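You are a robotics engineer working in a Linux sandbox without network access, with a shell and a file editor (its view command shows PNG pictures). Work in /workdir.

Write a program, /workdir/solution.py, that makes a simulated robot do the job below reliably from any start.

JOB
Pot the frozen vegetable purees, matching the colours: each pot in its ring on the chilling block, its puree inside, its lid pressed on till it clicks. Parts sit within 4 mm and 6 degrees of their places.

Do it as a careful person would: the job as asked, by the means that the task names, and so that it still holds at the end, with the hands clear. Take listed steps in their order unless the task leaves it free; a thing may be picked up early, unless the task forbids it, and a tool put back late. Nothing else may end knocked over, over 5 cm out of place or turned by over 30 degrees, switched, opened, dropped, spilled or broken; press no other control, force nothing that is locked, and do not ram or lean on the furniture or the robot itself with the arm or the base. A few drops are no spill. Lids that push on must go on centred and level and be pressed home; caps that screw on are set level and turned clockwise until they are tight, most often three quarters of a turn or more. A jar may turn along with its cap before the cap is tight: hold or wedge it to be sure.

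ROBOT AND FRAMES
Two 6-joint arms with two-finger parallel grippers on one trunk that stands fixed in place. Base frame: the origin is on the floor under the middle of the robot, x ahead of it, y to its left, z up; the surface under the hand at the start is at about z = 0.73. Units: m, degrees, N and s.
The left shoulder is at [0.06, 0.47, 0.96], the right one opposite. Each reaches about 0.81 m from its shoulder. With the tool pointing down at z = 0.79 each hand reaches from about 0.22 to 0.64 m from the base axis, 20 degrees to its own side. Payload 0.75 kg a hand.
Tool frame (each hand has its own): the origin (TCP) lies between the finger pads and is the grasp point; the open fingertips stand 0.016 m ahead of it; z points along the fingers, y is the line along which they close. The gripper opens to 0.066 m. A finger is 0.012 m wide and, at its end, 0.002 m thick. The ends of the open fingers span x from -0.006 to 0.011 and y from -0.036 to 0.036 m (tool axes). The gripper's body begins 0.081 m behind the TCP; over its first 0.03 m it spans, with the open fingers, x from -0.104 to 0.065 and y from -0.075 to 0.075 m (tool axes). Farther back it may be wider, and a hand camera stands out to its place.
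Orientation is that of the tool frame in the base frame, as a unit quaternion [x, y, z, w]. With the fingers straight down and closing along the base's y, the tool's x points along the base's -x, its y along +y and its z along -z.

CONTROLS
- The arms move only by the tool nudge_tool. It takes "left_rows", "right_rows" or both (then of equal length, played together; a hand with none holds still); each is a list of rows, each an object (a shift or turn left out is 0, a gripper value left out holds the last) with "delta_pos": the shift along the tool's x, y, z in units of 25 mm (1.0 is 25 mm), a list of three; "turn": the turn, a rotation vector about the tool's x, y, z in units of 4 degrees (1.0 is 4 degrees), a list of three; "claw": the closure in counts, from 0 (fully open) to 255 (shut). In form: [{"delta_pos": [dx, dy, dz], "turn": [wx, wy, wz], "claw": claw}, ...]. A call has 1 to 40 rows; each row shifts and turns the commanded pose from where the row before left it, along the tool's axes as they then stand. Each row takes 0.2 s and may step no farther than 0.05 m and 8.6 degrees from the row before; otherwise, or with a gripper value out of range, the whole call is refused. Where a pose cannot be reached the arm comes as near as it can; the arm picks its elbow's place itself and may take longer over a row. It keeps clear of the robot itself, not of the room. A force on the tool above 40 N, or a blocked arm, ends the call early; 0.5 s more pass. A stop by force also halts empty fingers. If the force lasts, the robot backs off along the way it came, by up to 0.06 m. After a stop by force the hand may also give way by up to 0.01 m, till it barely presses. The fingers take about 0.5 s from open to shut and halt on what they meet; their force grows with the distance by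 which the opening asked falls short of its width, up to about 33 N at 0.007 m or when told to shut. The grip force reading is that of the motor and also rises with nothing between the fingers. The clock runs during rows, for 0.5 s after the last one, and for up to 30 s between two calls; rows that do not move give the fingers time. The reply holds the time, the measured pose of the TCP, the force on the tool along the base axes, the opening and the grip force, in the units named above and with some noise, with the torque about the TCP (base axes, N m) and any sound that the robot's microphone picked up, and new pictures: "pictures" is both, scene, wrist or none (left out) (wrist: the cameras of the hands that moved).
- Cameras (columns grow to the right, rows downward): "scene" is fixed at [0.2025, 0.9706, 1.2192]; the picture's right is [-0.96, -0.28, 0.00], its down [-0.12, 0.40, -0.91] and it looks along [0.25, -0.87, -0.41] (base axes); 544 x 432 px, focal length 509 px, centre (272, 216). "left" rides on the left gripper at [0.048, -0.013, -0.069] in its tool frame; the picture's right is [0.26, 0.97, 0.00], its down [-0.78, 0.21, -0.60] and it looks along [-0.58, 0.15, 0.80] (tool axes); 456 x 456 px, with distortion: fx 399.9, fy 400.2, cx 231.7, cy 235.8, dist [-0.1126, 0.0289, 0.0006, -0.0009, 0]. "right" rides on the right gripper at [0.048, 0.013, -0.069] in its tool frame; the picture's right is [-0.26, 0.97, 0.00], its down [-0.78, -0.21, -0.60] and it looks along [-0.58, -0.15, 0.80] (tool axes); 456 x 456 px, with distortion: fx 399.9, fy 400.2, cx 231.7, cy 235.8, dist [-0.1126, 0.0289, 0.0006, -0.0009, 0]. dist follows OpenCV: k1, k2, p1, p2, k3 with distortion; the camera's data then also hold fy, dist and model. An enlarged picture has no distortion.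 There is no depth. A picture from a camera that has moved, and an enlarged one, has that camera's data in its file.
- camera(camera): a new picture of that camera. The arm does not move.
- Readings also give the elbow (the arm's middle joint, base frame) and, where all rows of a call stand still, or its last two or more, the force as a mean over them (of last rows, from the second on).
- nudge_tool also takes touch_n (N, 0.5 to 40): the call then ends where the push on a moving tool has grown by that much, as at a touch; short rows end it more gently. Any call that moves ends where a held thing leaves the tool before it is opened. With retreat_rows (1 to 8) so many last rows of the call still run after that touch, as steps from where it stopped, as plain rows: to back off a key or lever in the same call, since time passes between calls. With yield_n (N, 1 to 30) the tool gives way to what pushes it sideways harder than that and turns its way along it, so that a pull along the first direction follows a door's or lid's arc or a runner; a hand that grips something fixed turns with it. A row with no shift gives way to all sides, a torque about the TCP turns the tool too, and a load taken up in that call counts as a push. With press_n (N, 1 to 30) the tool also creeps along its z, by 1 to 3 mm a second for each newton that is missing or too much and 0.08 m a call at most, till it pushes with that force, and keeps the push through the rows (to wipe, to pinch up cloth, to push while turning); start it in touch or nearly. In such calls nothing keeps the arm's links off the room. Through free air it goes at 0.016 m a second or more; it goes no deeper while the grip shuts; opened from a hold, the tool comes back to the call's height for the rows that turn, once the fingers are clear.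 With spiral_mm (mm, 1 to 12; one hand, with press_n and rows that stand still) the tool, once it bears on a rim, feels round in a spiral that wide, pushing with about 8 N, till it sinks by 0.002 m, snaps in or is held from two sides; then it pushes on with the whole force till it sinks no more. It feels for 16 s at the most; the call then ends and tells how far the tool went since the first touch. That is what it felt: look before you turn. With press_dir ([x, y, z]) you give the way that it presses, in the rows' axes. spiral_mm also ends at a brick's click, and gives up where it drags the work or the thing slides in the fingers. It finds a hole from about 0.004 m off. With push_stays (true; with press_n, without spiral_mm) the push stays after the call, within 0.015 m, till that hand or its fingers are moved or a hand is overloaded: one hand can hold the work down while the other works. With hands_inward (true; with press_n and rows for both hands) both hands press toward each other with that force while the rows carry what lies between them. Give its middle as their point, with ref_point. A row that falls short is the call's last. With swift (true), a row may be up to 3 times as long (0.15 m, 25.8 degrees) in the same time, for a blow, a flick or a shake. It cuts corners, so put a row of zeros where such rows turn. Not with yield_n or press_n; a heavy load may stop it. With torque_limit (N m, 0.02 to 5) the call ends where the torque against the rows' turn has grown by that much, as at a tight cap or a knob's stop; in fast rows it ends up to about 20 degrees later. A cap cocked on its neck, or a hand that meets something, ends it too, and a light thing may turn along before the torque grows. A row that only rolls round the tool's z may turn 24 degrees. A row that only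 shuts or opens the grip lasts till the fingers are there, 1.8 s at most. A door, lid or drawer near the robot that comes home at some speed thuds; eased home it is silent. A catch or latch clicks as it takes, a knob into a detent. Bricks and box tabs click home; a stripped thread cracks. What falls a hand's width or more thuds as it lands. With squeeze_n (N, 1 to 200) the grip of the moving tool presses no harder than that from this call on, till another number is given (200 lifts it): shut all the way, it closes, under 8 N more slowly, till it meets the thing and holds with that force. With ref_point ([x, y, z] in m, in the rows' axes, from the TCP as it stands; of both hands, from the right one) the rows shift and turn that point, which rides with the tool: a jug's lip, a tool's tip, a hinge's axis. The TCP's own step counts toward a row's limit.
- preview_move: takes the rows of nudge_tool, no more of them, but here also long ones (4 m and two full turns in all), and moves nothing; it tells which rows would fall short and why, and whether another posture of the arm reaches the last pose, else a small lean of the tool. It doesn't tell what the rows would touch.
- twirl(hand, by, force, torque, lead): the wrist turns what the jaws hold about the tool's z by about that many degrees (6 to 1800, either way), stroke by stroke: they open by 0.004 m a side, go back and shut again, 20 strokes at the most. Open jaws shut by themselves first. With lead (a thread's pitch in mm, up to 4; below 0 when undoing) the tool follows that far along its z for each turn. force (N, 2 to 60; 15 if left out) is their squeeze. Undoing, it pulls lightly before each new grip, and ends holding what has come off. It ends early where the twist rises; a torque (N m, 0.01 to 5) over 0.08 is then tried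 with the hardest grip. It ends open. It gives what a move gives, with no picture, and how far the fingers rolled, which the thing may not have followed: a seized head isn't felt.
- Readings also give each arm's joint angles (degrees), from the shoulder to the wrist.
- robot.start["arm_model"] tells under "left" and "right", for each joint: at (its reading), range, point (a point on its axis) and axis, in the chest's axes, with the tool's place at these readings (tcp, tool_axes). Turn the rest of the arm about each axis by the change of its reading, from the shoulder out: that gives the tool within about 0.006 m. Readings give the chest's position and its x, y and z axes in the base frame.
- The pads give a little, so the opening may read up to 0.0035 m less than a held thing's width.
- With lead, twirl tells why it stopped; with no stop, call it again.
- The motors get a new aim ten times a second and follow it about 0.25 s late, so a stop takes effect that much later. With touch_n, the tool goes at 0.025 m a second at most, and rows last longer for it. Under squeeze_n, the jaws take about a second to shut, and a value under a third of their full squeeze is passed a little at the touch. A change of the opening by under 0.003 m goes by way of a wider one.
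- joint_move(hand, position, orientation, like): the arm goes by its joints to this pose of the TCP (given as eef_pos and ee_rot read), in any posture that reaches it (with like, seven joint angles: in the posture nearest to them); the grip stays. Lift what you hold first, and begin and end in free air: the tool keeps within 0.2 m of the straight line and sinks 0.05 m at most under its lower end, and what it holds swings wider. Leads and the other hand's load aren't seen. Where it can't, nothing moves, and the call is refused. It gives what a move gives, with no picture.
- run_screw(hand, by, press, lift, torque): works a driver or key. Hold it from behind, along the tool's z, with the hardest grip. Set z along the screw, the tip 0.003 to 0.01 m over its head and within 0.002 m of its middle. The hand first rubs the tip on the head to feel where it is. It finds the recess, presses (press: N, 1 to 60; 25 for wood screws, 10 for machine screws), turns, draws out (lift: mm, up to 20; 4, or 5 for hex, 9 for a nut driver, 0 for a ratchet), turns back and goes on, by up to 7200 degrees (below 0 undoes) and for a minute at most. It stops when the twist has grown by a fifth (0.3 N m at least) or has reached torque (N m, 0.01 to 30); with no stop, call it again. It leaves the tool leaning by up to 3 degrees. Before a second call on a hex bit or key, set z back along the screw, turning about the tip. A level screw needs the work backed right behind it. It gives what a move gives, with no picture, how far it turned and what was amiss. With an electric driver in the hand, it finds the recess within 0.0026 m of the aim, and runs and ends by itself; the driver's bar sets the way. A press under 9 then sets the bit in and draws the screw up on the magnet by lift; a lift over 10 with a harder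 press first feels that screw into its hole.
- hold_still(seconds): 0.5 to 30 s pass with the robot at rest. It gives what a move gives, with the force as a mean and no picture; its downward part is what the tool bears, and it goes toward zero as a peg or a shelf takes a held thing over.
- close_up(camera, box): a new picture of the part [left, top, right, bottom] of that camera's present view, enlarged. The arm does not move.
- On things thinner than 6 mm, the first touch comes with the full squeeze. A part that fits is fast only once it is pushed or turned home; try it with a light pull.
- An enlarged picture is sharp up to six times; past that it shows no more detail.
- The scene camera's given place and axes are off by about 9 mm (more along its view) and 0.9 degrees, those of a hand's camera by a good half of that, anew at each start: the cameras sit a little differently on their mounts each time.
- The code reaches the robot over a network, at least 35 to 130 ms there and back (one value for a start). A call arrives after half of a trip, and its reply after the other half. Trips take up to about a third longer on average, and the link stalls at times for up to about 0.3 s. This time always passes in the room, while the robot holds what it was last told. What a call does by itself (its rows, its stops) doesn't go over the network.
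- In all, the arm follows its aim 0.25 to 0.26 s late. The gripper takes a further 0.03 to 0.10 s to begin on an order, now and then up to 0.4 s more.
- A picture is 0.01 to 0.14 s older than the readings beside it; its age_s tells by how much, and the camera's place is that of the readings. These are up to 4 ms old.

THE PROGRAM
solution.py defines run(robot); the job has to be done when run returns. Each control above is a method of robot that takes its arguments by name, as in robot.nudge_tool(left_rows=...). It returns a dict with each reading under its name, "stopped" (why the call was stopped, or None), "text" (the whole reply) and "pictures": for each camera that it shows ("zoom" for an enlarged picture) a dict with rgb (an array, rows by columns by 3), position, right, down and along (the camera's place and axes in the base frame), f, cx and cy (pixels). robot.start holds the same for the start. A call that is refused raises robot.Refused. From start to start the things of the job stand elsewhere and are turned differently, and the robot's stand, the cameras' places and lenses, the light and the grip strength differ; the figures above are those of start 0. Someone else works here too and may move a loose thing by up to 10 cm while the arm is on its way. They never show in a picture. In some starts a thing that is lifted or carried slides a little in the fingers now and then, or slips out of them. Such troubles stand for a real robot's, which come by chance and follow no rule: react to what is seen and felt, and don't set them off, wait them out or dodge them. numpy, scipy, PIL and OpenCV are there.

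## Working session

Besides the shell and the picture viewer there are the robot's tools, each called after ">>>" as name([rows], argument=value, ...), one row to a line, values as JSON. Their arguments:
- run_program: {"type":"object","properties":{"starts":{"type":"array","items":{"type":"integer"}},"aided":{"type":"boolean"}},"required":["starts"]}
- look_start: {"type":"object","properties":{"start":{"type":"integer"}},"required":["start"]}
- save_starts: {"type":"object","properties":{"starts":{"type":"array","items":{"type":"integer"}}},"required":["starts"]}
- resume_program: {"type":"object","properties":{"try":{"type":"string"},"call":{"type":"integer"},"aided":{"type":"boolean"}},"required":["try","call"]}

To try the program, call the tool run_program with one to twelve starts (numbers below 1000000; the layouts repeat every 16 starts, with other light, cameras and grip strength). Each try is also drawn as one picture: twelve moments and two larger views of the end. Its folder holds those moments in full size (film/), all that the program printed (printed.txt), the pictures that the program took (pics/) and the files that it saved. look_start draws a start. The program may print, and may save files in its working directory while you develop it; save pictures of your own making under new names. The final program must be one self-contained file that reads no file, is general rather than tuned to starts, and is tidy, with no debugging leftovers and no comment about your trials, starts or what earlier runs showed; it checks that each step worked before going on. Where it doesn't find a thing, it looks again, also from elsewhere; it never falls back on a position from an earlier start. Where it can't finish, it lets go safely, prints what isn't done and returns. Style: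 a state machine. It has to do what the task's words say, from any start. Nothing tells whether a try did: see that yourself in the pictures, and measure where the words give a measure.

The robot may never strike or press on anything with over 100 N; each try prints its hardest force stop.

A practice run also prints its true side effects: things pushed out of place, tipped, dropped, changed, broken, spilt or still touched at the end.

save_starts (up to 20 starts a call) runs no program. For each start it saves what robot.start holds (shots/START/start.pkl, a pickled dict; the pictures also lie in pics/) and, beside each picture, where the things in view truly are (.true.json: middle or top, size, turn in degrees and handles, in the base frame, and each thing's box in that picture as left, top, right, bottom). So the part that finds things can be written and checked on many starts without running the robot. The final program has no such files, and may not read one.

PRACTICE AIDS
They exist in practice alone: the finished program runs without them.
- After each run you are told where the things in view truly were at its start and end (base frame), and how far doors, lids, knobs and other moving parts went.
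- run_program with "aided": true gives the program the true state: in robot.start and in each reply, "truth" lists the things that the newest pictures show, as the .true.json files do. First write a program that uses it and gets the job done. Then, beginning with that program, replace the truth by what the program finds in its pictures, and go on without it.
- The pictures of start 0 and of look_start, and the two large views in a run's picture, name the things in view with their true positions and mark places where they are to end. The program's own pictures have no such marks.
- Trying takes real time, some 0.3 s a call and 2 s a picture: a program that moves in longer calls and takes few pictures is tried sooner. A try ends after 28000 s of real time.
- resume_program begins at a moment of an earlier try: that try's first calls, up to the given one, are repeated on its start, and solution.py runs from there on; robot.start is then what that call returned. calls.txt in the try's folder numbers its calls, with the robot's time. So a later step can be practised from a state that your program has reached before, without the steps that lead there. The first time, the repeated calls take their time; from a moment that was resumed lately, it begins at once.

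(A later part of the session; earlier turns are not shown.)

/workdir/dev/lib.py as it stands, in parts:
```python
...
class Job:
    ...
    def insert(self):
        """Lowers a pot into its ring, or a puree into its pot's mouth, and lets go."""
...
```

>>> run_program(starts=[100,101,102,103,104,105,106,107,108,109,110,111])

```text
start 100: the program ran to its end; ended at 1278 s after 712 calls; force stops 0; side effects: none; picture: runs/035_start100/film.png
truly, at the start (base frame, m): chilling block middle [0.546, -0.009, 0.74], turned -96.0 degrees; orange freezer pot middle [0.713, 0.427, 0.752], turned -134.0 degrees; frozen carrot puree middle [0.44, -0.246, 0.754], turned 107.0 degrees; green freezer pot middle [0.608, 0.334, 0.761], turned -23.0 degrees; frozen pea puree middle [0.362, -0.128, 0.745], turned -83.0 degrees; red freezer pot middle [0.301, 0.38, 0.752], turned 88.0 degrees; frozen tomato puree middle [0.566, 0.515, 0.745], turned 140.0 degrees; yellow freezer pot middle [0.474, 0.254, 0.761], turned 76.0 degrees; frozen pumpkin puree middle [0.491, 0.334, 0.754], turned 70.0 degrees; white freezer pot middle [0.352, 0.298, 0.757], turned -39.0 degrees; frozen potato puree middle [0.408, -0.489, 0.745], turned -62.0 degrees; purple freezer pot middle [0.453, 0.419, 0.761], turned 79.0 degrees; frozen beetroot puree middle [0.37, -0.012, 0.745], turned -87.0 degrees; orange pot lid middle [0.621, -0.515, 0.738], turned 81.0 degrees; green pot lid middle [0.337, -0.252, 0.738], turned 45.0 degrees; red pot lid middle [0.621, -0.248, 0.747], turned -61.0 degrees
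truly, at the end (base frame, m): chilling block middle [0.547, -0.009, 0.74], turned -96.0 degrees; orange freezer pot middle [0.597, 0.068, 0.758], turned -166.0 degrees; green freezer pot middle [0.589, -0.013, 0.758], turned -18.0 degrees; red freezer pot middle [0.579, -0.095, 0.758], turned 31.0 degrees; yellow freezer pot middle [0.514, 0.077, 0.758], turned 62.0 degrees; frozen pumpkin puree middle [0.514, 0.077, 0.755], turned 51.0 degrees; white freezer pot middle [0.505, -0.004, 0.758], turned 10.0 degrees; frozen potato puree middle [0.507, -0.005, 0.755], turned -137.0 degrees; purple freezer pot middle [0.496, -0.086, 0.758], turned 85.0 degrees; orange pot lid middle [0.597, 0.068, 0.776], turned 165.0 degrees; green pot lid middle [0.589, -0.013, 0.776], turned -70.0 degrees; red pot lid middle [0.579, -0.095, 0.776], turned -78.0 degrees; yellow pot lid middle [0.513, 0.078, 0.777], turned -68.0 degrees; white pot lid middle [0.505, -0.004, 0.776], turned -176.0 degrees; purple pot lid middle [0.496, -0.086, 0.776], turned 83.0 degrees; beech board middle [0.514, 0.311, 0.734], turned -93.0 degrees
yellow pot, grasp: it does not show under the hand
All six pots are filled and their lids have clicked.

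start 101: the program ran to its end; ended at 1342 s after 773 calls; force stops 0; side effects: none; picture: runs/035_start101/film.png
truly, at the start (base frame, m): chilling block middle [0.553, 0.009, 0.74], turned -97.0 degrees; orange freezer pot middle [0.587, 0.296, 0.761], turned 10.0 degrees; frozen carrot puree middle [0.4, 0.099, 0.745], turned -123.0 degrees; green freezer pot middle [0.759, 0.282, 0.752], turned -37.0 degrees; frozen pea puree middle [0.375, -0.203, 0.75], turned 2.0 degrees; red freezer pot middle [0.425, 0.492, 0.752], turned -103.0 degrees; frozen tomato puree middle [0.618, 0.504, 0.745], turned 22.0 degrees; yellow freezer pot middle [0.479, 0.215, 0.761], turned 49.0 degrees; frozen pumpkin puree middle [0.299, 0.361, 0.745], turned -3.0 degrees; white freezer pot middle [0.73, 0.382, 0.752], turned -46.0 degrees; frozen potato puree middle [0.557, -0.169, 0.754], turned -132.0 degrees; purple freezer pot middle [0.288, 0.172, 0.752], turned 18.0 degrees; frozen beetroot puree middle [0.33, -0.007, 0.745], turned -109.0 degrees; orange pot lid middle [0.544, -0.392, 0.747], turned -126.0 degrees; green pot lid middle [0.543, -0.5, 0.738], turned -58.0 degrees; red pot lid middle [0.376, -0.112, 0.738], turned -104.0 degrees
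truly, at the end (base frame, m): chilling block middle [0.553, 0.009, 0.74], turned -97.0 degrees; orange freezer pot middle [0.606, 0.085, 0.758], turned 5.0 degrees; green freezer pot middle [0.595, 0.003, 0.758], turned -59.0 degrees; red freezer pot middle [0.584, -0.078, 0.758], turned 166.0 degrees; yellow freezer pot middle [0.522, 0.096, 0.758], turned 41.0 degrees; white freezer pot middle [0.512, 0.015, 0.758], turned -81.0 degrees; purple freezer pot middle [0.501, -0.067, 0.758], turned 5.0 degrees; orange pot lid middle [0.606, 0.085, 0.777], turned -49.0 degrees; green pot lid middle [0.595, 0.003, 0.776], turned -27.0 degrees; red pot lid middle [0.584, -0.078, 0.776], turned -136.0 degrees; yellow pot lid middle [0.522, 0.096, 0.776], turned -49.0 degrees; white pot lid middle [0.512, 0.015, 0.776], turned 137.0 degrees; purple pot lid middle [0.501, -0.067, 0.776], turned -161.0 degrees; beech board middle [0.53, -0.305, 0.734], turned -90.0 degrees; beech board middle [0.53, 0.305, 0.734], turned -90.0 degrees
All six pots are filled and their lids have clicked.

start 102: the program ran to its end; ended at 1127 s after 610 calls; force stops 0; side effects: none; picture: runs/035_start102/film.png
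truly, at the start (base frame, m): chilling block middle [0.48, -0.002, 0.74], turned 0.0 degrees; orange freezer pot middle [0.323, 0.17, 0.752], turned 26.0 degrees; frozen carrot puree middle [0.368, -0.507, 0.745], turned -98.0 degrees; green freezer pot middle [0.759, 0.411, 0.752], turned 87.0 degrees; frozen pea puree middle [0.352, -0.391, 0.745], turned -21.0 degrees; red freezer pot middle [0.449, 0.431, 0.761], turned 102.0 degrees; frozen tomato puree middle [0.603, 0.414, 0.754], turned -85.0 degrees; yellow freezer pot middle [0.522, 0.31, 0.761], turned 12.0 degrees; frozen pumpkin puree middle [0.296, 0.254, 0.745], turned 44.0 degrees; white freezer pot middle [0.541, 0.436, 0.761], turned -173.0 degrees; frozen potato puree middle [0.45, -0.274, 0.754], turned 75.0 degrees; purple freezer pot middle [0.689, 0.32, 0.757], turned -2.0 degrees; frozen beetroot puree middle [0.317, 0.326, 0.745], turned -85.0 degrees; orange pot lid middle [0.728, -0.463, 0.738], turned -70.0 degrees; green pot lid middle [0.558, -0.506, 0.738], turned -25.0 degrees; red pot lid middle [0.473, -0.151, 0.744], turned 160.0 degrees
truly, at the end (base frame, m): chilling block middle [0.48, -0.002, 0.74], turned 0.0 degrees; orange freezer pot middle [0.397, 0.039, 0.758], turned 38.0 degrees; frozen carrot puree middle [0.398, 0.04, 0.755], turned -152.0 degrees; green freezer pot middle [0.48, 0.04, 0.758], turned 28.0 degrees; frozen pea puree middle [0.478, 0.038, 0.755], turned -84.0 degrees; yellow freezer pot middle [0.398, -0.045, 0.758], turned -25.0 degrees; frozen pumpkin puree middle [0.396, -0.045, 0.755], turned 60.0 degrees; white freezer pot middle [0.48, -0.044, 0.758], turned 165.0 degrees; frozen potato puree middle [0.482, -0.043, 0.755], turned 83.0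 degrees; purple freezer pot middle [0.563, -0.044, 0.758], turned -179.0 degrees; orange pot lid middle [0.397, 0.039, 0.776], turned 2.0 degrees; green pot lid middle [0.48, 0.04, 0.776], turned 24.0 degrees; red pot lid middle [0.561, 0.04, 0.776], turned 129.0 degrees; yellow pot lid middle [0.398, -0.045, 0.776], turned -1.0 degrees; white pot lid middle [0.48, -0.044, 0.776], turned -53.0 degrees; purple pot lid middle [0.563, -0.044, 0.776], turned -6.0 degrees
All six pots are filled and their lids have clicked.

start 103: the program ran to its end; ended at 1314 s after 812 calls; force stops 0; side effects: none; picture: runs/035_start103/film.png
truly, at the start (base frame, m): chilling block middle [0.507, 0.008, 0.74], turned -94.0 degrees; orange freezer pot middle [0.516, 0.366, 0.761], turned -61.0 degrees; frozen carrot puree middle [0.507, -0.336, 0.754], turned 63.0 degrees; green freezer pot middle [0.56, 0.472, 0.756], turned -167.0 degrees; frozen pea puree middle [0.466, -0.417, 0.754], turned 85.0 degrees; red freezer pot middle [0.329, 0.134, 0.752], turned 107.0 degrees; frozen tomato puree middle [0.76, 0.372, 0.745], turned 179.0 degrees; yellow freezer pot middle [0.668, 0.468, 0.757], turned -104.0 degrees; frozen pumpkin puree middle [0.43, 0.348, 0.754], turned -59.0 degrees; white freezer pot middle [0.371, 0.427, 0.758], turned 47.0 degrees; frozen potato puree middle [0.277, -0.278, 0.745], turned -82.0 degrees; purple freezer pot middle [0.719, 0.28, 0.752], turned 42.0 degrees; frozen beetroot puree middle [0.472, 0.203, 0.754], turned -153.0 degrees; orange pot lid middle [0.766, -0.364, 0.738], turned 152.0 degrees; green pot lid middle [0.36, -0.197, 0.738], turned -150.0 degrees; red pot lid middle [0.615, -0.394, 0.747],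 turned -163.0 degrees
truly, at the end (base frame, m): chilling block middle [0.507, 0.008, 0.74], turned -94.0 degrees; orange freezer pot middle [0.555, 0.086, 0.758], turned -72.0 degrees; green freezer pot middle [0.55, 0.005, 0.758], turned 157.0 degrees; red freezer pot middle [0.543, -0.077, 0.758], turned 72.0 degrees; yellow freezer pot middle [0.472, 0.093, 0.758], turned -169.0 degrees; frozen pumpkin puree middle [0.472, 0.096, 0.755], turned -82.0 degrees; white freezer pot middle [0.466, 0.011, 0.758], turned 76.0 degrees; frozen potato puree middle [0.464, 0.011, 0.755], turned -120.0 degrees; purple freezer pot middle [0.459, -0.071, 0.758], turned 8.0 degrees; orange pot lid middle [0.555, 0.086, 0.776], turned -88.0 degrees; green pot lid middle [0.55, 0.005, 0.776], turned 103.0 degrees; red pot lid middle [0.543, -0.077, 0.776], turned -132.0 degrees; yellow pot lid middle [0.471, 0.093, 0.776], turned -119.0 degrees; white pot lid middle [0.466, 0.011, 0.776], turned -149.0 degrees; purple pot lid middle [0.459, -0.071, 0.776], turned 57.0 degrees; beech board middle [0.53, -0.305, 0.734], turned -90.0 degrees
purple puree, grasp: it does not show under the hand
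white puree, approach: it is not where it was
white puree, grasp: stopped in row 8 (right hand): the held thing left the tool; the commanded pose is now the measured one
All six pots are filled and their lids have clicked.

start 104: the program ran to its end; ended at 1273 s after 721 calls; force stops 0; side effects: none; picture: runs/035_start104/film.png
truly, at the start (base frame, m): chilling block middle [0.448, -0.003, 0.74], turned 99.0 degrees; orange freezer pot middle [0.376, 0.389, 0.758], turned 96.0 degrees; frozen carrot puree middle [0.647, -0.374, 0.754], turned -7.0 degrees; green freezer pot middle [0.693, 0.361, 0.756], turned 158.0 degrees; frozen pea puree middle [0.45, -0.332, 0.754], turned 21.0 degrees; red freezer pot middle [0.421, 0.507, 0.752], turned -140.0 degrees; frozen tomato puree middle [0.319, 0.224, 0.745], turned -73.0 degrees; yellow freezer pot middle [0.775, 0.436, 0.752], turned -67.0 degrees; frozen pumpkin puree middle [0.601, 0.519, 0.745], turned 92.0 degrees; white freezer pot middle [0.523, 0.509, 0.752], turned -9.0 degrees; frozen potato puree middle [0.29, -0.154, 0.745], turned -156.0 degrees; purple freezer pot middle [0.518, 0.41, 0.761], turned 109.0 degrees; frozen beetroot puree middle [0.61, 0.287, 0.754], turned 29.0 degrees; orange pot lid middle [0.547, -0.354, 0.747], turned 81.0 degrees; green pot lid middle [0.612, -0.024, 0.738], turned 58.0 degrees; red pot lid middle [0.612, 0.111, 0.738], turned -107.0 degrees
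truly, at the end (base frame, m): chilling block middle [0.448, -0.003, 0.74], turned 99.0 degrees; orange freezer pot middle [0.42, -0.091, 0.758], turned 121.0 degrees; frozen carrot puree middle [0.42, -0.088, 0.755], turned 57.0 degrees; green freezer pot middle [0.407, -0.009, 0.758], turned 66.0 degrees; red freezer pot middle [0.395, 0.072, 0.758], turned 171.0 degrees; yellow freezer pot middle [0.502, -0.078, 0.758], turned 135.0 degrees; frozen pumpkin puree middle [0.502, -0.077, 0.755], turned 58.0 degrees; white freezer pot middle [0.49, 0.003, 0.758], turned -68.0 degrees; frozen potato puree middle [0.488, 0.002, 0.755], turned 161.0 degrees; purple freezer pot middle [0.478, 0.084, 0.758], turned 75.0 degrees; frozen beetroot puree middle [0.479, 0.085, 0.755], turned 8.0 degrees; orange pot lid middle [0.42, -0.091, 0.776], turned 102.0 degrees; green pot lid middle [0.407, -0.009, 0.776], turned 19.0 degrees; red pot lid middle [0.395, 0.072, 0.776], turned 164.0 degrees; yellow pot lid middle [0.502, -0.078, 0.776], turned 64.0 degrees; white pot lid middle [0.49, 0.003, 0.776], turned -80.0 degrees
green lid, grasp: it does not show under the hand
green lid, approach: this hand cannot take it
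All six pots are filled and their lids have clicked.

start 105: the program ran to its end; ended at 1599 s after 885 calls; force stops 0; side effects: none; picture: runs/035_start105/film.png
truly, at the start (base frame, m): chilling block middle [0.571, 0.007, 0.74], turned -89.0 degrees; orange freezer pot middle [0.393, 0.146, 0.757], turned 164.0 degrees; frozen carrot puree middle [0.463, -0.422, 0.754], turned -100.0 degrees; green freezer pot middle [0.512, 0.491, 0.752], turned -86.0 degrees; frozen pea puree middle [0.546, -0.228, 0.754], turned 153.0 degrees; red freezer pot middle [0.441, 0.308, 0.761], turned -31.0 degrees; frozen tomato puree middle [0.442, 0.415, 0.754], turned 75.0 degrees; yellow freezer pot middle [0.61, 0.294, 0.761], turned -149.0 degrees; frozen pumpkin puree middle [0.71, 0.27, 0.745], turned -129.0 degrees; white freezer pot middle [0.531, 0.266, 0.761], turned -173.0 degrees; frozen potato puree middle [0.332, -0.179, 0.745], turned 70.0 degrees; purple freezer pot middle [0.306, 0.19, 0.752], turned 3.0 degrees; frozen beetroot puree middle [0.373, 0.027, 0.745], turned -116.0 degrees; orange pot lid middle [0.67, -0.492, 0.738], turned 167.0 degrees; green pot lid middle [0.281, -0.3, 0.738], turned -82.0 degrees; red pot lid middle [0.432, -0.312, 0.747], turned -180.0 degrees
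truly, at the end (base frame, m): chilling block middle [0.571, 0.007, 0.74], turned -89.0 degrees; orange freezer pot middle [0.613, 0.089, 0.758], turned -168.0 degrees; green freezer pot middle [0.614, 0.008, 0.758], turned -60.0 degrees; red freezer pot middle [0.614, -0.075, 0.758], turned -163.0 degrees; yellow freezer pot middle [0.527, 0.088, 0.758], turned -168.0 degrees; white freezer pot middle [0.53, 0.007, 0.758], turned -177.0 degrees; purple freezer pot middle [0.53, -0.076, 0.758], turned -22.0 degrees; orange pot lid middle [0.613, 0.089, 0.776], turned -109.0 degrees; green pot lid middle [0.614, 0.008, 0.776], turned 47.0 degrees; red pot lid middle [0.614, -0.075, 0.776], turned 141.0 degrees; yellow pot lid middle [0.528, 0.088, 0.777], turned 105.0 degrees; white pot lid middle [0.53, 0.007, 0.776], turned 49.0 degrees; purple pot lid middle [0.53, -0.076, 0.776], turned -85.0 degrees; beech board middle [0.53, 0.305, 0.734], turned -90.0 degrees; beech board middle [0.53, -0.305, 0.734], turned -90.0 degrees
red pot, grasp: it does not show under the hand
green lid, carry: it cannot be set down as it is held
All six pots are filled and their lids have clicked.

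start 106: the program ran to its end; ended at 1294 s after 742 calls; force stops 0; side effects: none; picture: runs/035_start106/film.png
truly, at the start (base frame, m): chilling block middle [0.53, 0.0, 0.74], turned -90.0 degrees; orange freezer pot middle [0.485, 0.312, 0.761], turned 3.0 degrees; frozen carrot puree middle [0.458, -0.463, 0.75], turned 31.0 degrees; green freezer pot middle [0.386, 0.489, 0.752], turned 166.0 degrees; frozen pea puree middle [0.772, -0.402, 0.745], turned -60.0 degrees; red freezer pot middle [0.536, 0.508, 0.752], turned -57.0 degrees; frozen tomato puree middle [0.628, 0.387, 0.754], turned -142.0 degrees; yellow freezer pot middle [0.375, 0.302, 0.758], turned 64.0 degrees; frozen pumpkin puree middle [0.315, 0.15, 0.745], turned 58.0 degrees; white freezer pot middle [0.748, 0.4, 0.752], turned -87.0 degrees; frozen potato puree middle [0.36, -0.042, 0.745], turned 109.0 degrees; purple freezer pot middle [0.66, 0.305, 0.761], turned 105.0 degrees; frozen beetroot puree middle [0.479, 0.401, 0.754], turned 62.0 degrees; orange pot lid middle [0.523, -0.175, 0.747], turned -170.0 degrees; green pot lid middle [0.336, -0.3, 0.738], turned 149.0 degrees; red pot lid middle [0.342, 0.071, 0.738], turned -157.0 degrees
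truly, at the end (base frame, m): chilling block middle [0.53, 0.0, 0.74], turned -90.0 degrees; orange freezer pot middle [0.572, 0.082, 0.758], turned 10.0 degrees; green freezer pot middle [0.572, 0.0, 0.758], turned 171.0 degrees; red freezer pot middle [0.572, -0.082, 0.758], turned 170.0 degrees; yellow freezer pot middle [0.488, 0.081, 0.758], turned 107.0 degrees; frozen pumpkin puree middle [0.488, 0.083, 0.755], turned 74.0 degrees; white freezer pot middle [0.488, -0.001, 0.758], turned -123.0 degrees; frozen potato puree middle [0.489, 0.0, 0.755], turned 123.0 degrees; purple freezer pot middle [0.488, -0.082, 0.758], turned 102.0 degrees; orange pot lid middle [0.572, 0.082, 0.776], turned -102.0 degrees; green pot lid middle [0.572, 0.0, 0.776], turned 109.0 degrees; red pot lid middle [0.572, -0.082, 0.776], turned 175.0 degrees; yellow pot lid middle [0.488, 0.081, 0.776], turned -43.0 degrees; white pot lid middle [0.488, -0.001, 0.777], turned -147.0 degrees; purple pot lid middle [0.488, -0.082, 0.776], turned -4.0 degrees; beech board middle [0.53, 0.305, 0.734], turned -90.0 degrees
green puree, grasp: the fingers did not close on it
All six pots are filled and their lids have clicked.

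start 107: the program ran to its end; ended at 1098 s after 661 calls; force stops 0; side effects: none; picture: runs/035_start107/film.png
truly, at the start (base frame, m): chilling block middle [0.382, 0.018, 0.74], turned -1.0 degrees; orange freezer pot middle [0.369, 0.184, 0.757], turned 38.0 degrees; frozen carrot puree middle [0.362, -0.125, 0.745], turned 0.0 degrees; green freezer pot middle [0.424, 0.466, 0.757], turned -5.0 degrees; frozen pea puree middle [0.331, -0.3, 0.745], turned -94.0 degrees; red freezer pot middle [0.559, 0.436, 0.761], turned -98.0 degrees; frozen tomato puree middle [0.474, 0.3, 0.754], turned 145.0 degrees; yellow freezer pot middle [0.616, 0.014, 0.752], turned 164.0 degrees; frozen pumpkin puree middle [0.561, 0.101, 0.745], turned -107.0 degrees; white freezer pot middle [0.715, 0.521, 0.752], turned 6.0 degrees; frozen potato puree middle [0.479, -0.317, 0.754], turned 85.0 degrees; purple freezer pot middle [0.6, 0.353, 0.761], turned -92.0 degrees; frozen beetroot puree middle [0.317, 0.4, 0.745], turned 95.0 degrees; orange pot lid middle [0.612, -0.244, 0.747], turned 69.0 degrees; green pot lid middle [0.305, -0.377, 0.738], turned 65.0 degrees; red pot lid middle [0.48, -0.177, 0.747], turned 117.0 degrees
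truly, at the end (base frame, m): chilling block middle [0.382, 0.018, 0.74], turned -1.0 degrees; orange freezer pot middle [0.3, 0.062, 0.758], turned 48.0 degrees; frozen carrot puree middle [0.3, 0.062, 0.755], turned 13.0 degrees; green freezer pot middle [0.383, 0.06, 0.758], turned -56.0 degrees; frozen pea puree middle [0.383, 0.061, 0.755], turned -81.0 degrees; red freezer pot middle [0.465, 0.059, 0.758], turned -140.0 degrees; frozen tomato puree middle [0.465, 0.06, 0.755], turned 131.0 degrees; yellow freezer pot middle [0.299, -0.022, 0.758], turned 114.0 degrees; frozen pumpkin puree middle [0.3, -0.019, 0.755], turned -165.0 degrees; white freezer pot middle [0.381, -0.024, 0.758], turned -58.0 degrees; frozen potato puree middle [0.379, -0.022, 0.755], turned 104.0 degrees; purple freezer pot middle [0.463, -0.026, 0.758], turned -135.0 degrees; orange pot lid middle [0.3, 0.062, 0.776], turned 106.0 degrees; green pot lid middle [0.383, 0.06, 0.776], turned 64.0 degrees; red pot lid middle [0.465, 0.059, 0.776], turned 135.0 degrees; yellow pot lid middle [0.299, -0.022, 0.776], turned 36.0 degrees
All six pots are filled and their lids have clicked.

start 108: the program ran to its end; ended at 1635 s after 897 calls; force stops 0; side effects: none; picture: runs/035_start108/film.png
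truly, at the start (base frame, m): chilling block middle [0.546, 0.018, 0.74], turned -94.0 degrees; orange freezer pot middle [0.391, 0.215, 0.761], turned -19.0 degrees; frozen carrot puree middle [0.462, -0.338, 0.754], turned 96.0 degrees; green freezer pot middle [0.632, 0.301, 0.761], turned 7.0 degrees; frozen pea puree middle [0.432, -0.178, 0.754], turned 7.0 degrees; red freezer pot middle [0.403, 0.029, 0.752], turned 119.0 degrees; yellow freezer pot middle [0.526, 0.325, 0.761], turned 170.0 degrees; frozen pumpkin puree middle [0.444, 0.316, 0.754], turned 60.0 degrees; white freezer pot middle [0.422, 0.511, 0.752], turned 85.0 degrees; frozen potato puree middle [0.594, -0.393, 0.754], turned 90.0 degrees; purple freezer pot middle [0.75, 0.44, 0.752], turned -36.0 degrees; frozen beetroot puree middle [0.314, 0.47, 0.745], turned -114.0 degrees; orange pot lid middle [0.728, -0.291, 0.738], turned 96.0 degrees; green pot lid middle [0.488, -0.463, 0.743], turned -157.0 degrees; red pot lid middle [0.528, -0.175, 0.747], turned -107.0 degrees; yellow pot lid middle [0.384, -0.369, 0.745], turned -71.0 degrees
truly, at the end (base frame, m): chilling block middle [0.546, 0.018, 0.74], turned -94.0 degrees; orange freezer pot middle [0.593, 0.097, 0.758], turned 4.0 degrees; frozen carrot puree middle [0.592, 0.097, 0.755], turned 127.0 degrees; green freezer pot middle [0.587, 0.015, 0.758], turned -7.0 degrees; red freezer pot middle [0.583, -0.067, 0.758], turned 106.0 degrees; yellow freezer pot middle [0.509, 0.103, 0.758], turned 173.0 degrees; white freezer pot middle [0.504, 0.02, 0.758], turned 52.0 degrees; purple freezer pot middle [0.498, -0.061, 0.758], turned -89.0 degrees; orange pot lid middle [0.593, 0.097, 0.776], turned 110.0 degrees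; green pot lid middle [0.587, 0.015, 0.776], turned 9.0 degrees; red pot lid middle [0.583, -0.067, 0.776], turned -103.0 degrees; yellow pot lid middle [0.509, 0.103, 0.776], turned 125.0 degrees; white pot lid middle [0.504, 0.02, 0.777], turned -8.0 degrees; purple pot lid middle [0.498, -0.061, 0.776], turned -20.0 degrees; pepper shaker middle [0.3, 0.75, 0.774], turned -110.0 degrees; salt shaker middle [0.29, 0.83, 0.774], turned -80.0 degrees
purple pot, grasp: it does not show under the hand
green puree, grasp: the fingers met something on the way down
orange puree, approach: it is not where it was
All six pots are filled and their lids have clicked.

start 109: the program ran to its end; ended at 1246 s after 737 calls; force stops 0; side effects: none; picture: runs/035_start109/film.png
truly, at the start (base frame, m): chilling block middle [0.46, -0.024, 0.74], turned 11.0 degrees; orange freezer pot middle [0.355, 0.235, 0.752], turned 132.0 degrees; frozen carrot puree middle [0.495, -0.537, 0.745], turned 2.0 degrees; green freezer pot middle [0.524, 0.147, 0.757], turned 122.0 degrees; frozen pea puree middle [0.647, -0.386, 0.754], turned 2.0 degrees; red freezer pot middle [0.386, 0.318, 0.761], turned -94.0 degrees; frozen tomato puree middle [0.617, 0.173, 0.754], turned -157.0 degrees; yellow freezer pot middle [0.687, 0.34, 0.757], turned 172.0 degrees; frozen pumpkin puree middle [0.537, 0.458, 0.75], turned 97.0 degrees; white freezer pot middle [0.539, 0.277, 0.761], turned -101.0 degrees; frozen potato puree middle [0.536, -0.21, 0.754], turned 105.0 degrees; purple freezer pot middle [0.382, 0.145, 0.757], turned 14.0 degrees; frozen beetroot puree middle [0.393, 0.439, 0.754], turned -10.0 degrees; orange pot lid middle [0.603, -0.528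, 0.738], turned 171.0 degrees; green pot lid middle [0.54, -0.296, 0.747], turned 157.0 degrees; red pot lid middle [0.29, -0.196, 0.738], turned 163.0 degrees
truly, at the end (base frame, m): chilling block middle [0.461, -0.024, 0.74], turned 11.0 degrees; orange freezer pot middle [0.372, 0.001, 0.758], turned 94.0 degrees; frozen carrot puree middle [0.371, 0.001, 0.755], turned 80.0 degrees; green freezer pot middle [0.452, 0.018, 0.758], turned 126.0 degrees; frozen pea puree middle [0.454, 0.02, 0.755], turned 49.0 degrees; red freezer pot middle [0.533, 0.033, 0.758], turned -81.0 degrees; frozen tomato puree middle [0.533, 0.034, 0.755], turned -170.0 degrees; yellow freezer pot middle [0.388, -0.081, 0.758], turned 128.0 degrees; frozen pumpkin puree middle [0.388, -0.081, 0.755], turned 10.0 degrees; white freezer pot middle [0.469, -0.065, 0.758], turned -119.0 degrees; frozen potato puree middle [0.47, -0.062, 0.755], turned 123.0 degrees; orange pot lid middle [0.372, 0.001, 0.776], turned -128.0 degrees; green pot lid middle [0.452, 0.018, 0.776], turned -161.0 degrees; red pot lid middle [0.533, 0.033, 0.776], turned 112.0 degrees; yellow pot lid middle [0.388, -0.081, 0.776], turned 130.0 degrees; white pot lid middle [0.469, -0.065, 0.776], turned -78.0 degrees
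All six pots are filled and their lids have clicked.

start 110: the program ran to its end; ended at 1301 s after 736 calls; force stops 0; side effects: none; picture: runs/035_start110/film.png
truly, at the start (base frame, m): chilling block middle [0.535, 0.005, 0.74], turned -92.0 degrees; orange freezer pot middle [0.452, 0.284, 0.761], turned -135.0 degrees; frozen carrot puree middle [0.407, -0.471, 0.745], turned 44.0 degrees; green freezer pot middle [0.604, 0.508, 0.752], turned -123.0 degrees; frozen pea puree middle [0.504, -0.405, 0.754], turned 101.0 degrees; red freezer pot middle [0.371, 0.192, 0.757], turned -83.0 degrees; frozen tomato puree middle [0.53, 0.185, 0.754], turned 83.0 degrees; yellow freezer pot middle [0.277, 0.284, 0.752], turned 93.0 degrees; frozen pumpkin puree middle [0.683, 0.299, 0.75], turned 12.0 degrees; white freezer pot middle [0.514, 0.459, 0.758], turned 75.0 degrees; frozen potato puree middle [0.551, -0.575, 0.745], turned -10.0 degrees; purple freezer pot middle [0.777, 0.346, 0.752], turned -107.0 degrees; frozen beetroot puree middle [0.394, 0.05, 0.745], turned -74.0 degrees; orange pot lid middle [0.56, -0.281, 0.747], turned -70.0 degrees; green pot lid middle [0.361, -0.319, 0.738], turned 89.0 degrees; red pot lid middle [0.299, -0.153, 0.738], turned -146.0 degrees
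truly, at the end (base frame, m): chilling block middle [0.535, 0.005, 0.74], turned -92.0 degrees; orange freezer pot middle [0.579, 0.086, 0.758], turned -137.0 degrees; green freezer pot middle [0.577, 0.003, 0.758], turned -121.0 degrees; red freezer pot middle [0.575, -0.078, 0.758], turned -139.0 degrees; yellow freezer pot middle [0.496, 0.088, 0.758], turned 126.0 degrees; frozen pumpkin puree middle [0.498, 0.089, 0.755], turned -70.0 degrees; white freezer pot middle [0.493, 0.006, 0.758], turned 12.0 degrees; frozen potato puree middle [0.491, 0.008, 0.755], turned 84.0 degrees; purple freezer pot middle [0.49, -0.076, 0.758], turned -120.0 degrees; frozen beetroot puree middle [0.489, -0.078, 0.755], turned -28.0 degrees; orange pot lid middle [0.579, 0.086, 0.776], turned -23.0 degrees; green pot lid middle [0.577, 0.003, 0.776], turned -14.0 degrees; red pot lid middle [0.575, -0.078, 0.776], turned -172.0 degrees; yellow pot lid middle [0.496, 0.088, 0.776], turned 90.0 degrees; white pot lid middle [0.493, 0.006, 0.776], turned -12.0 degrees; purple pot lid middle [0.49, -0.076, 0.776], turned 124.0 degrees
purple puree, grasp: stopped in row 8 (right hand): the held thing left the tool; the commanded pose is now the measured one
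All six pots are filled and their lids have clicked.

start 111: the program ran to its end; ended at 1131 s after 673 calls; force stops 0; side effects: none; picture: runs/035_start111/film.png
truly, at the start (base frame, m): chilling block middle [0.393, -0.019, 0.74], turned 176.0 degrees; orange freezer pot middle [0.377, 0.436, 0.758], turned 99.0 degrees; frozen carrot puree middle [0.348, -0.182, 0.75], turned -124.0 degrees; green freezer pot middle [0.561, 0.423, 0.761], turned -162.0 degrees; frozen pea puree middle [0.336, -0.347, 0.745], turned -155.0 degrees; red freezer pot middle [0.705, 0.481, 0.752], turned -163.0 degrees; frozen tomato puree middle [0.767, 0.407, 0.745], turned 59.0 degrees; yellow freezer pot middle [0.46, 0.425, 0.761], turned 4.0 degrees; frozen pumpkin puree middle [0.45, 0.148, 0.75], turned 127.0 degrees; white freezer pot middle [0.36, 0.204, 0.752], turned -160.0 degrees; frozen potato puree middle [0.701, -0.412, 0.745], turned -168.0 degrees; purple freezer pot middle [0.737, 0.308, 0.752], turned -20.0 degrees; frozen beetroot puree middle [0.527, 0.349, 0.754], turned -78.0 degrees; orange pot lid middle [0.317, -0.258, 0.738], turned -79.0 degrees; green pot lid middle [0.444, -0.379, 0.747], turned 90.0 degrees; red pot lid middle [0.773, -0.378, 0.738], turned 178.0 degrees
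truly, at the end (base frame, m): chilling block middle [0.393, -0.019, 0.74], turned 176.0 degrees; orange freezer pot middle [0.471, -0.067, 0.758], turned -117.0 degrees; frozen carrot puree middle [0.47, -0.065, 0.755], turned 175.0 degrees; green freezer pot middle [0.39, -0.06, 0.758], turned 163.0 degrees; frozen pea puree middle [0.39, -0.06, 0.755], turned 173.0 degrees; red freezer pot middle [0.308, -0.055, 0.758], turned 131.0 degrees; yellow freezer pot middle [0.478, 0.017, 0.758], turned -30.0 degrees; frozen pumpkin puree middle [0.477, 0.019, 0.755], turned 125.0 degrees; white freezer pot middle [0.396, 0.023, 0.758], turned -173.0 degrees; frozen potato puree middle [0.397, 0.026, 0.755], turned -134.0 degrees; purple freezer pot middle [0.314, 0.029, 0.758], turned -150.0 degrees; orange pot lid middle [0.471, -0.067, 0.776], turned -85.0 degrees; green pot lid middle [0.39, -0.06, 0.776], turned 93.0 degrees; red pot lid middle [0.308, -0.055, 0.776], turned -54.0 degrees; yellow pot lid middle [0.478, 0.017, 0.776], turned -92.0 degrees; white pot lid middle [0.396, 0.023, 0.776], turned 36.0 degrees
green puree, grasp: the fingers did not close on it
All six pots are filled and their lids have clicked.
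```

```bash
cd /workdir; cp solution.py /workdir/dev/final035.py; cp -r src src035; ls runs/035_start106 runs/035_start106/film; cat dev/r_end.py; cmp solution.py runs/035_start106/solution.py && echo same
```

```text
runs/035_start106:
calls.txt
film
film.png
pics
printed.txt
solution.py

runs/035_start106/film:
00_0s.png
01_38s.png
02_75s.png
03_145s.png
04_215s.png
05_300s.png
06_461s.png
07_651s.png
08_850s.png
09_992s.png
10_1161s.png
11_1294s.png
"""r_end.py RUN.. : true offsets of pots and purees from their rings, last seen (aided)"""
from replay import *
import lib as m
def go(run,verbose=False):
    log=load_log(f'/workdir/runs/{run}/log.pkl');T={};hist=[]
    for i,(n,k,r) in enumerate(log):
        if not isinstance(r,str): T.update({t['name']:t for t in r.get('truth',[])});hist.append(dict(T))
    snap=pickle.load(open('/workdir/snaps/%s.pkl'%(run if log[0][2]['time']<1 else open(f'/workdir/runs/{run}/notes.txt').readline().split()[2]),'rb'))
    d=snap[max(snap)][2];yaw=d['cal'][0][-1];out=[]
    def off(T,name):
        t=T.get(tname(name));b=T['chilling block']
        return ((np.array(t['centre'])-b['centre'])@m.about_z(yaw+(b['yaw']*m.DEG-yaw+np.pi/2)%np.pi-np.pi/2)-d['rings'][name.split()[0]])[:2]*1000 if t else np.full(2,np.nan)
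    first=next(T for T in hist if 'chilling block' in T)
    print(run,'block',first['chilling block']['centre'],T['chilling block']['centre'],first['chilling block'].get('yaw'),T['chilling block'].get('yaw'),'%.1f'%(yaw/m.DEG))
    for c in m.COLOURS:
        o=[off(T,c+' '+k) for k in('pot','puree')];out.append(np.linalg.norm(o,axis=1))
        if verbose: print('  %-7s'%c,*[off(hist[3],c+' '+k) for k in('pot','puree')],'->',*o,out[-1])
    if not verbose: print('   pot',np.array(out)[:,0],'puree',np.array(out)[:,1])
    return out
if __name__=='__main__':
    np.set_printoptions(formatter={'float':lambda x:'%4.1f'%x})
    O=np.vstack([go(r,len(sys.argv)==2) for r in sys.argv[1:]]);print(np.nanmean(O,0),np.nanmax(O,0),(O[:,1]>3.5).sum(),len(O))
same
```

View /workdir/runs/035_start108/film.png

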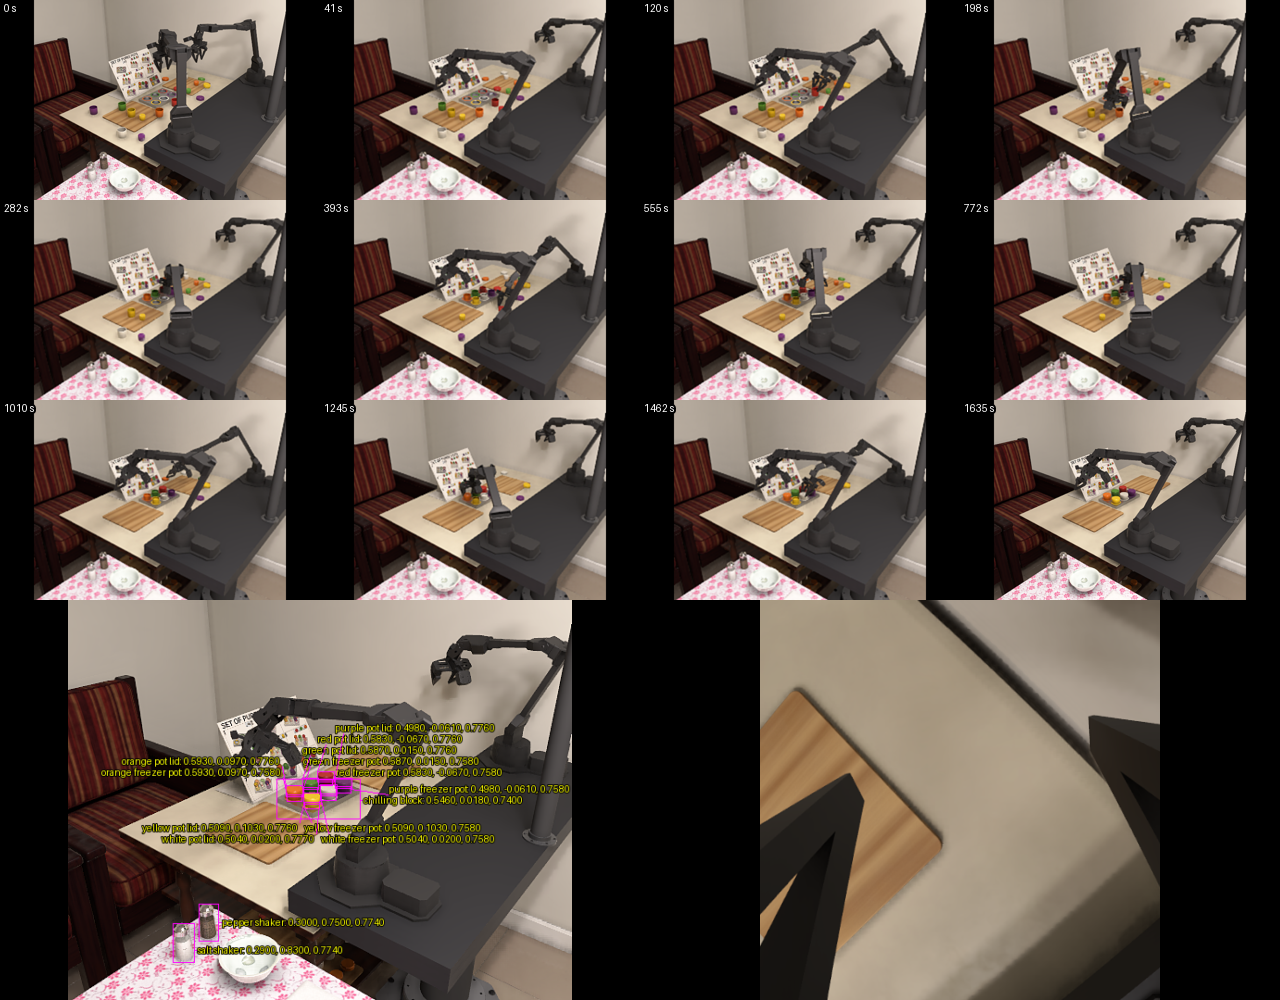

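```bash
cd /workdir; cat > /tmp/m.py <<'E'
import numpy as np
R=dict(o=(-.0823,.0421),g=(0,.0421),r=(.0823,.0421),y=(-.0823,-.0421),w=(0,-.0421),p=(.0823,-.0421))
D={100:((547,-9,-96),"o597,68 g589,-13 r579,-95 y514,77 w505,-4 p496,-86","y514,77 w507,-5"),
101:((553,9,-97),"o606,85 g595,3 r584,-78 y522,96 w512,15 p501,-67",""),
102:((480,-2,0),"o397,39 g480,40 r561,40 y398,-45 w480,-44 p563,-44","o398,40 g478,38 y396,-45 w482,-43"),
103:((507,8,-94),"o555,86 g550,5 r543,-77 y472,93 w466,11 p459,-71","y472,96 w464,11"),
104:((448,-3,99),"o420,-91 g407,-9 r395,72 y502,-78 w490,3 p478,84","o420,-88 y502,-77 w488,2 p479,85"),
105:((571,7,-89),"o613,89 g614,8 r614,-75 y527,88 w530,7 p530,-76",""),
106:((530,0,-90),"o572,82 g572,0 r572,-82 y488,81 w488,-1 p488,-82","y488,83 w489,0"),
107:((382,18,-1),"o300,62 g383,60 r465,59 y299,-22 w381,-24 p463,-26","o300,62 g383,61 r465,60 y300,-19 w379,-22"),
108:((546,18,-94),"o593,97 g587,15 r583,-67 y509,103 w504,20 p498,-61","o592,97"),
109:((461,-24,11),"o372,1 g452,18 r533,33 y388,-81 w469,-65","o371,1 g454,20 r533,34 y388,-81 w470,-62"),
110:((535,5,-92),"o579,86 g577,3 r575,-78 y496,88 w493,6 p490,-76","y498,89 w491,8 p489,-78"),
111:((393,-19,176),"o471,-67 g390,-60 r308,-55 y478,17 w396,23 p314,29","o470,-65 g390,-60 y477,19 w397,26")}
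for s,(b,pots,pur) in D.items():
    a=np.radians(b[2]);M=np.array([[np.cos(a),-np.sin(a)],[np.sin(a),np.cos(a)]])
    f=lambda t:[round(float(np.linalg.norm(np.array(x[1:].split(','),float)-b[:2]-M@R[x[0]]*1000)),1) for x in t.split()]
    print(s,'pots',f(pots),'purees',f(pur))
E
python3 /tmp/m.py; ls runs/035_start106/pics | tail -5; python3 - <<'E'
import glob,cv2,numpy as np,sys
sys.path.insert(0,'/workdir')
from m import mosaic
from PIL import Image
ims=[]
for s in range(100,112):
    f=sorted(glob.glob(f'/workdir/runs/035_start{s}/pics/*.png'))[-1]
    im=np.array(Image.open(f).convert('RGB'))
    for c,w in(((0,0,0),3),((255,255,255),1)): cv2.putText(im,'%d %s'%(s,f.split('/')[-1]),(4,16),0,.5,c,w)
    ims.append(im)
mosaic(ims,'/workdir/v/a.png',4,1)
E
```

```text
100 pots [0.7, 0.4, 1.3, 0.4, 0.6, 0.7] purees [0.4, 1.9]
101 pots [1.3, 0.9, 0.8, 0.8, 1.2, 0.6] purees []
102 pots [1.3, 0.1, 1.3, 0.9, 0.1, 0.7] purees [0.3, 2.9, 1.9, 2.3]
103 pots [1.2, 1.0, 0.3, 1.3, 1.0, 0.3] purees [3.2, 1.0]
104 pots [0.7, 0.8, 1.5, 0.5, 0.7, 1.6] purees [3.0, 0.8, 2.2, 2.3]
105 pots [1.7, 0.9, 0.7, 0.7, 1.3, 0.3] purees []
106 pots [0.3, 0.1, 0.3, 1.3, 1.0, 0.3] purees [0.7, 1.1]
107 pots [0.6, 0.3, 0.3, 0.7, 0.3, 0.7] purees [0.6, 0.9, 1.3, 3.8, 3.1]
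108 pots [0.8, 1.0, 0.7, 0.7, 0.9, 0.3] purees [1.7]
109 pots [0.6, 1.2, 0.8, 0.2, 0.3] purees [1.3, 2.9, 1.2, 0.2, 3.5]
110 pots [1.0, 0.5, 1.1, 0.7, 0.5, 0.2] purees [2.2, 2.5, 2.5]
111 pots [1.2, 1.0, 0.3, 0.3, 0.1, 0.3] purees [2.8, 1.0, 2.0, 3.2]
792_right.png
794_right.json
794_right.png
796_right.json
796_right.png
```

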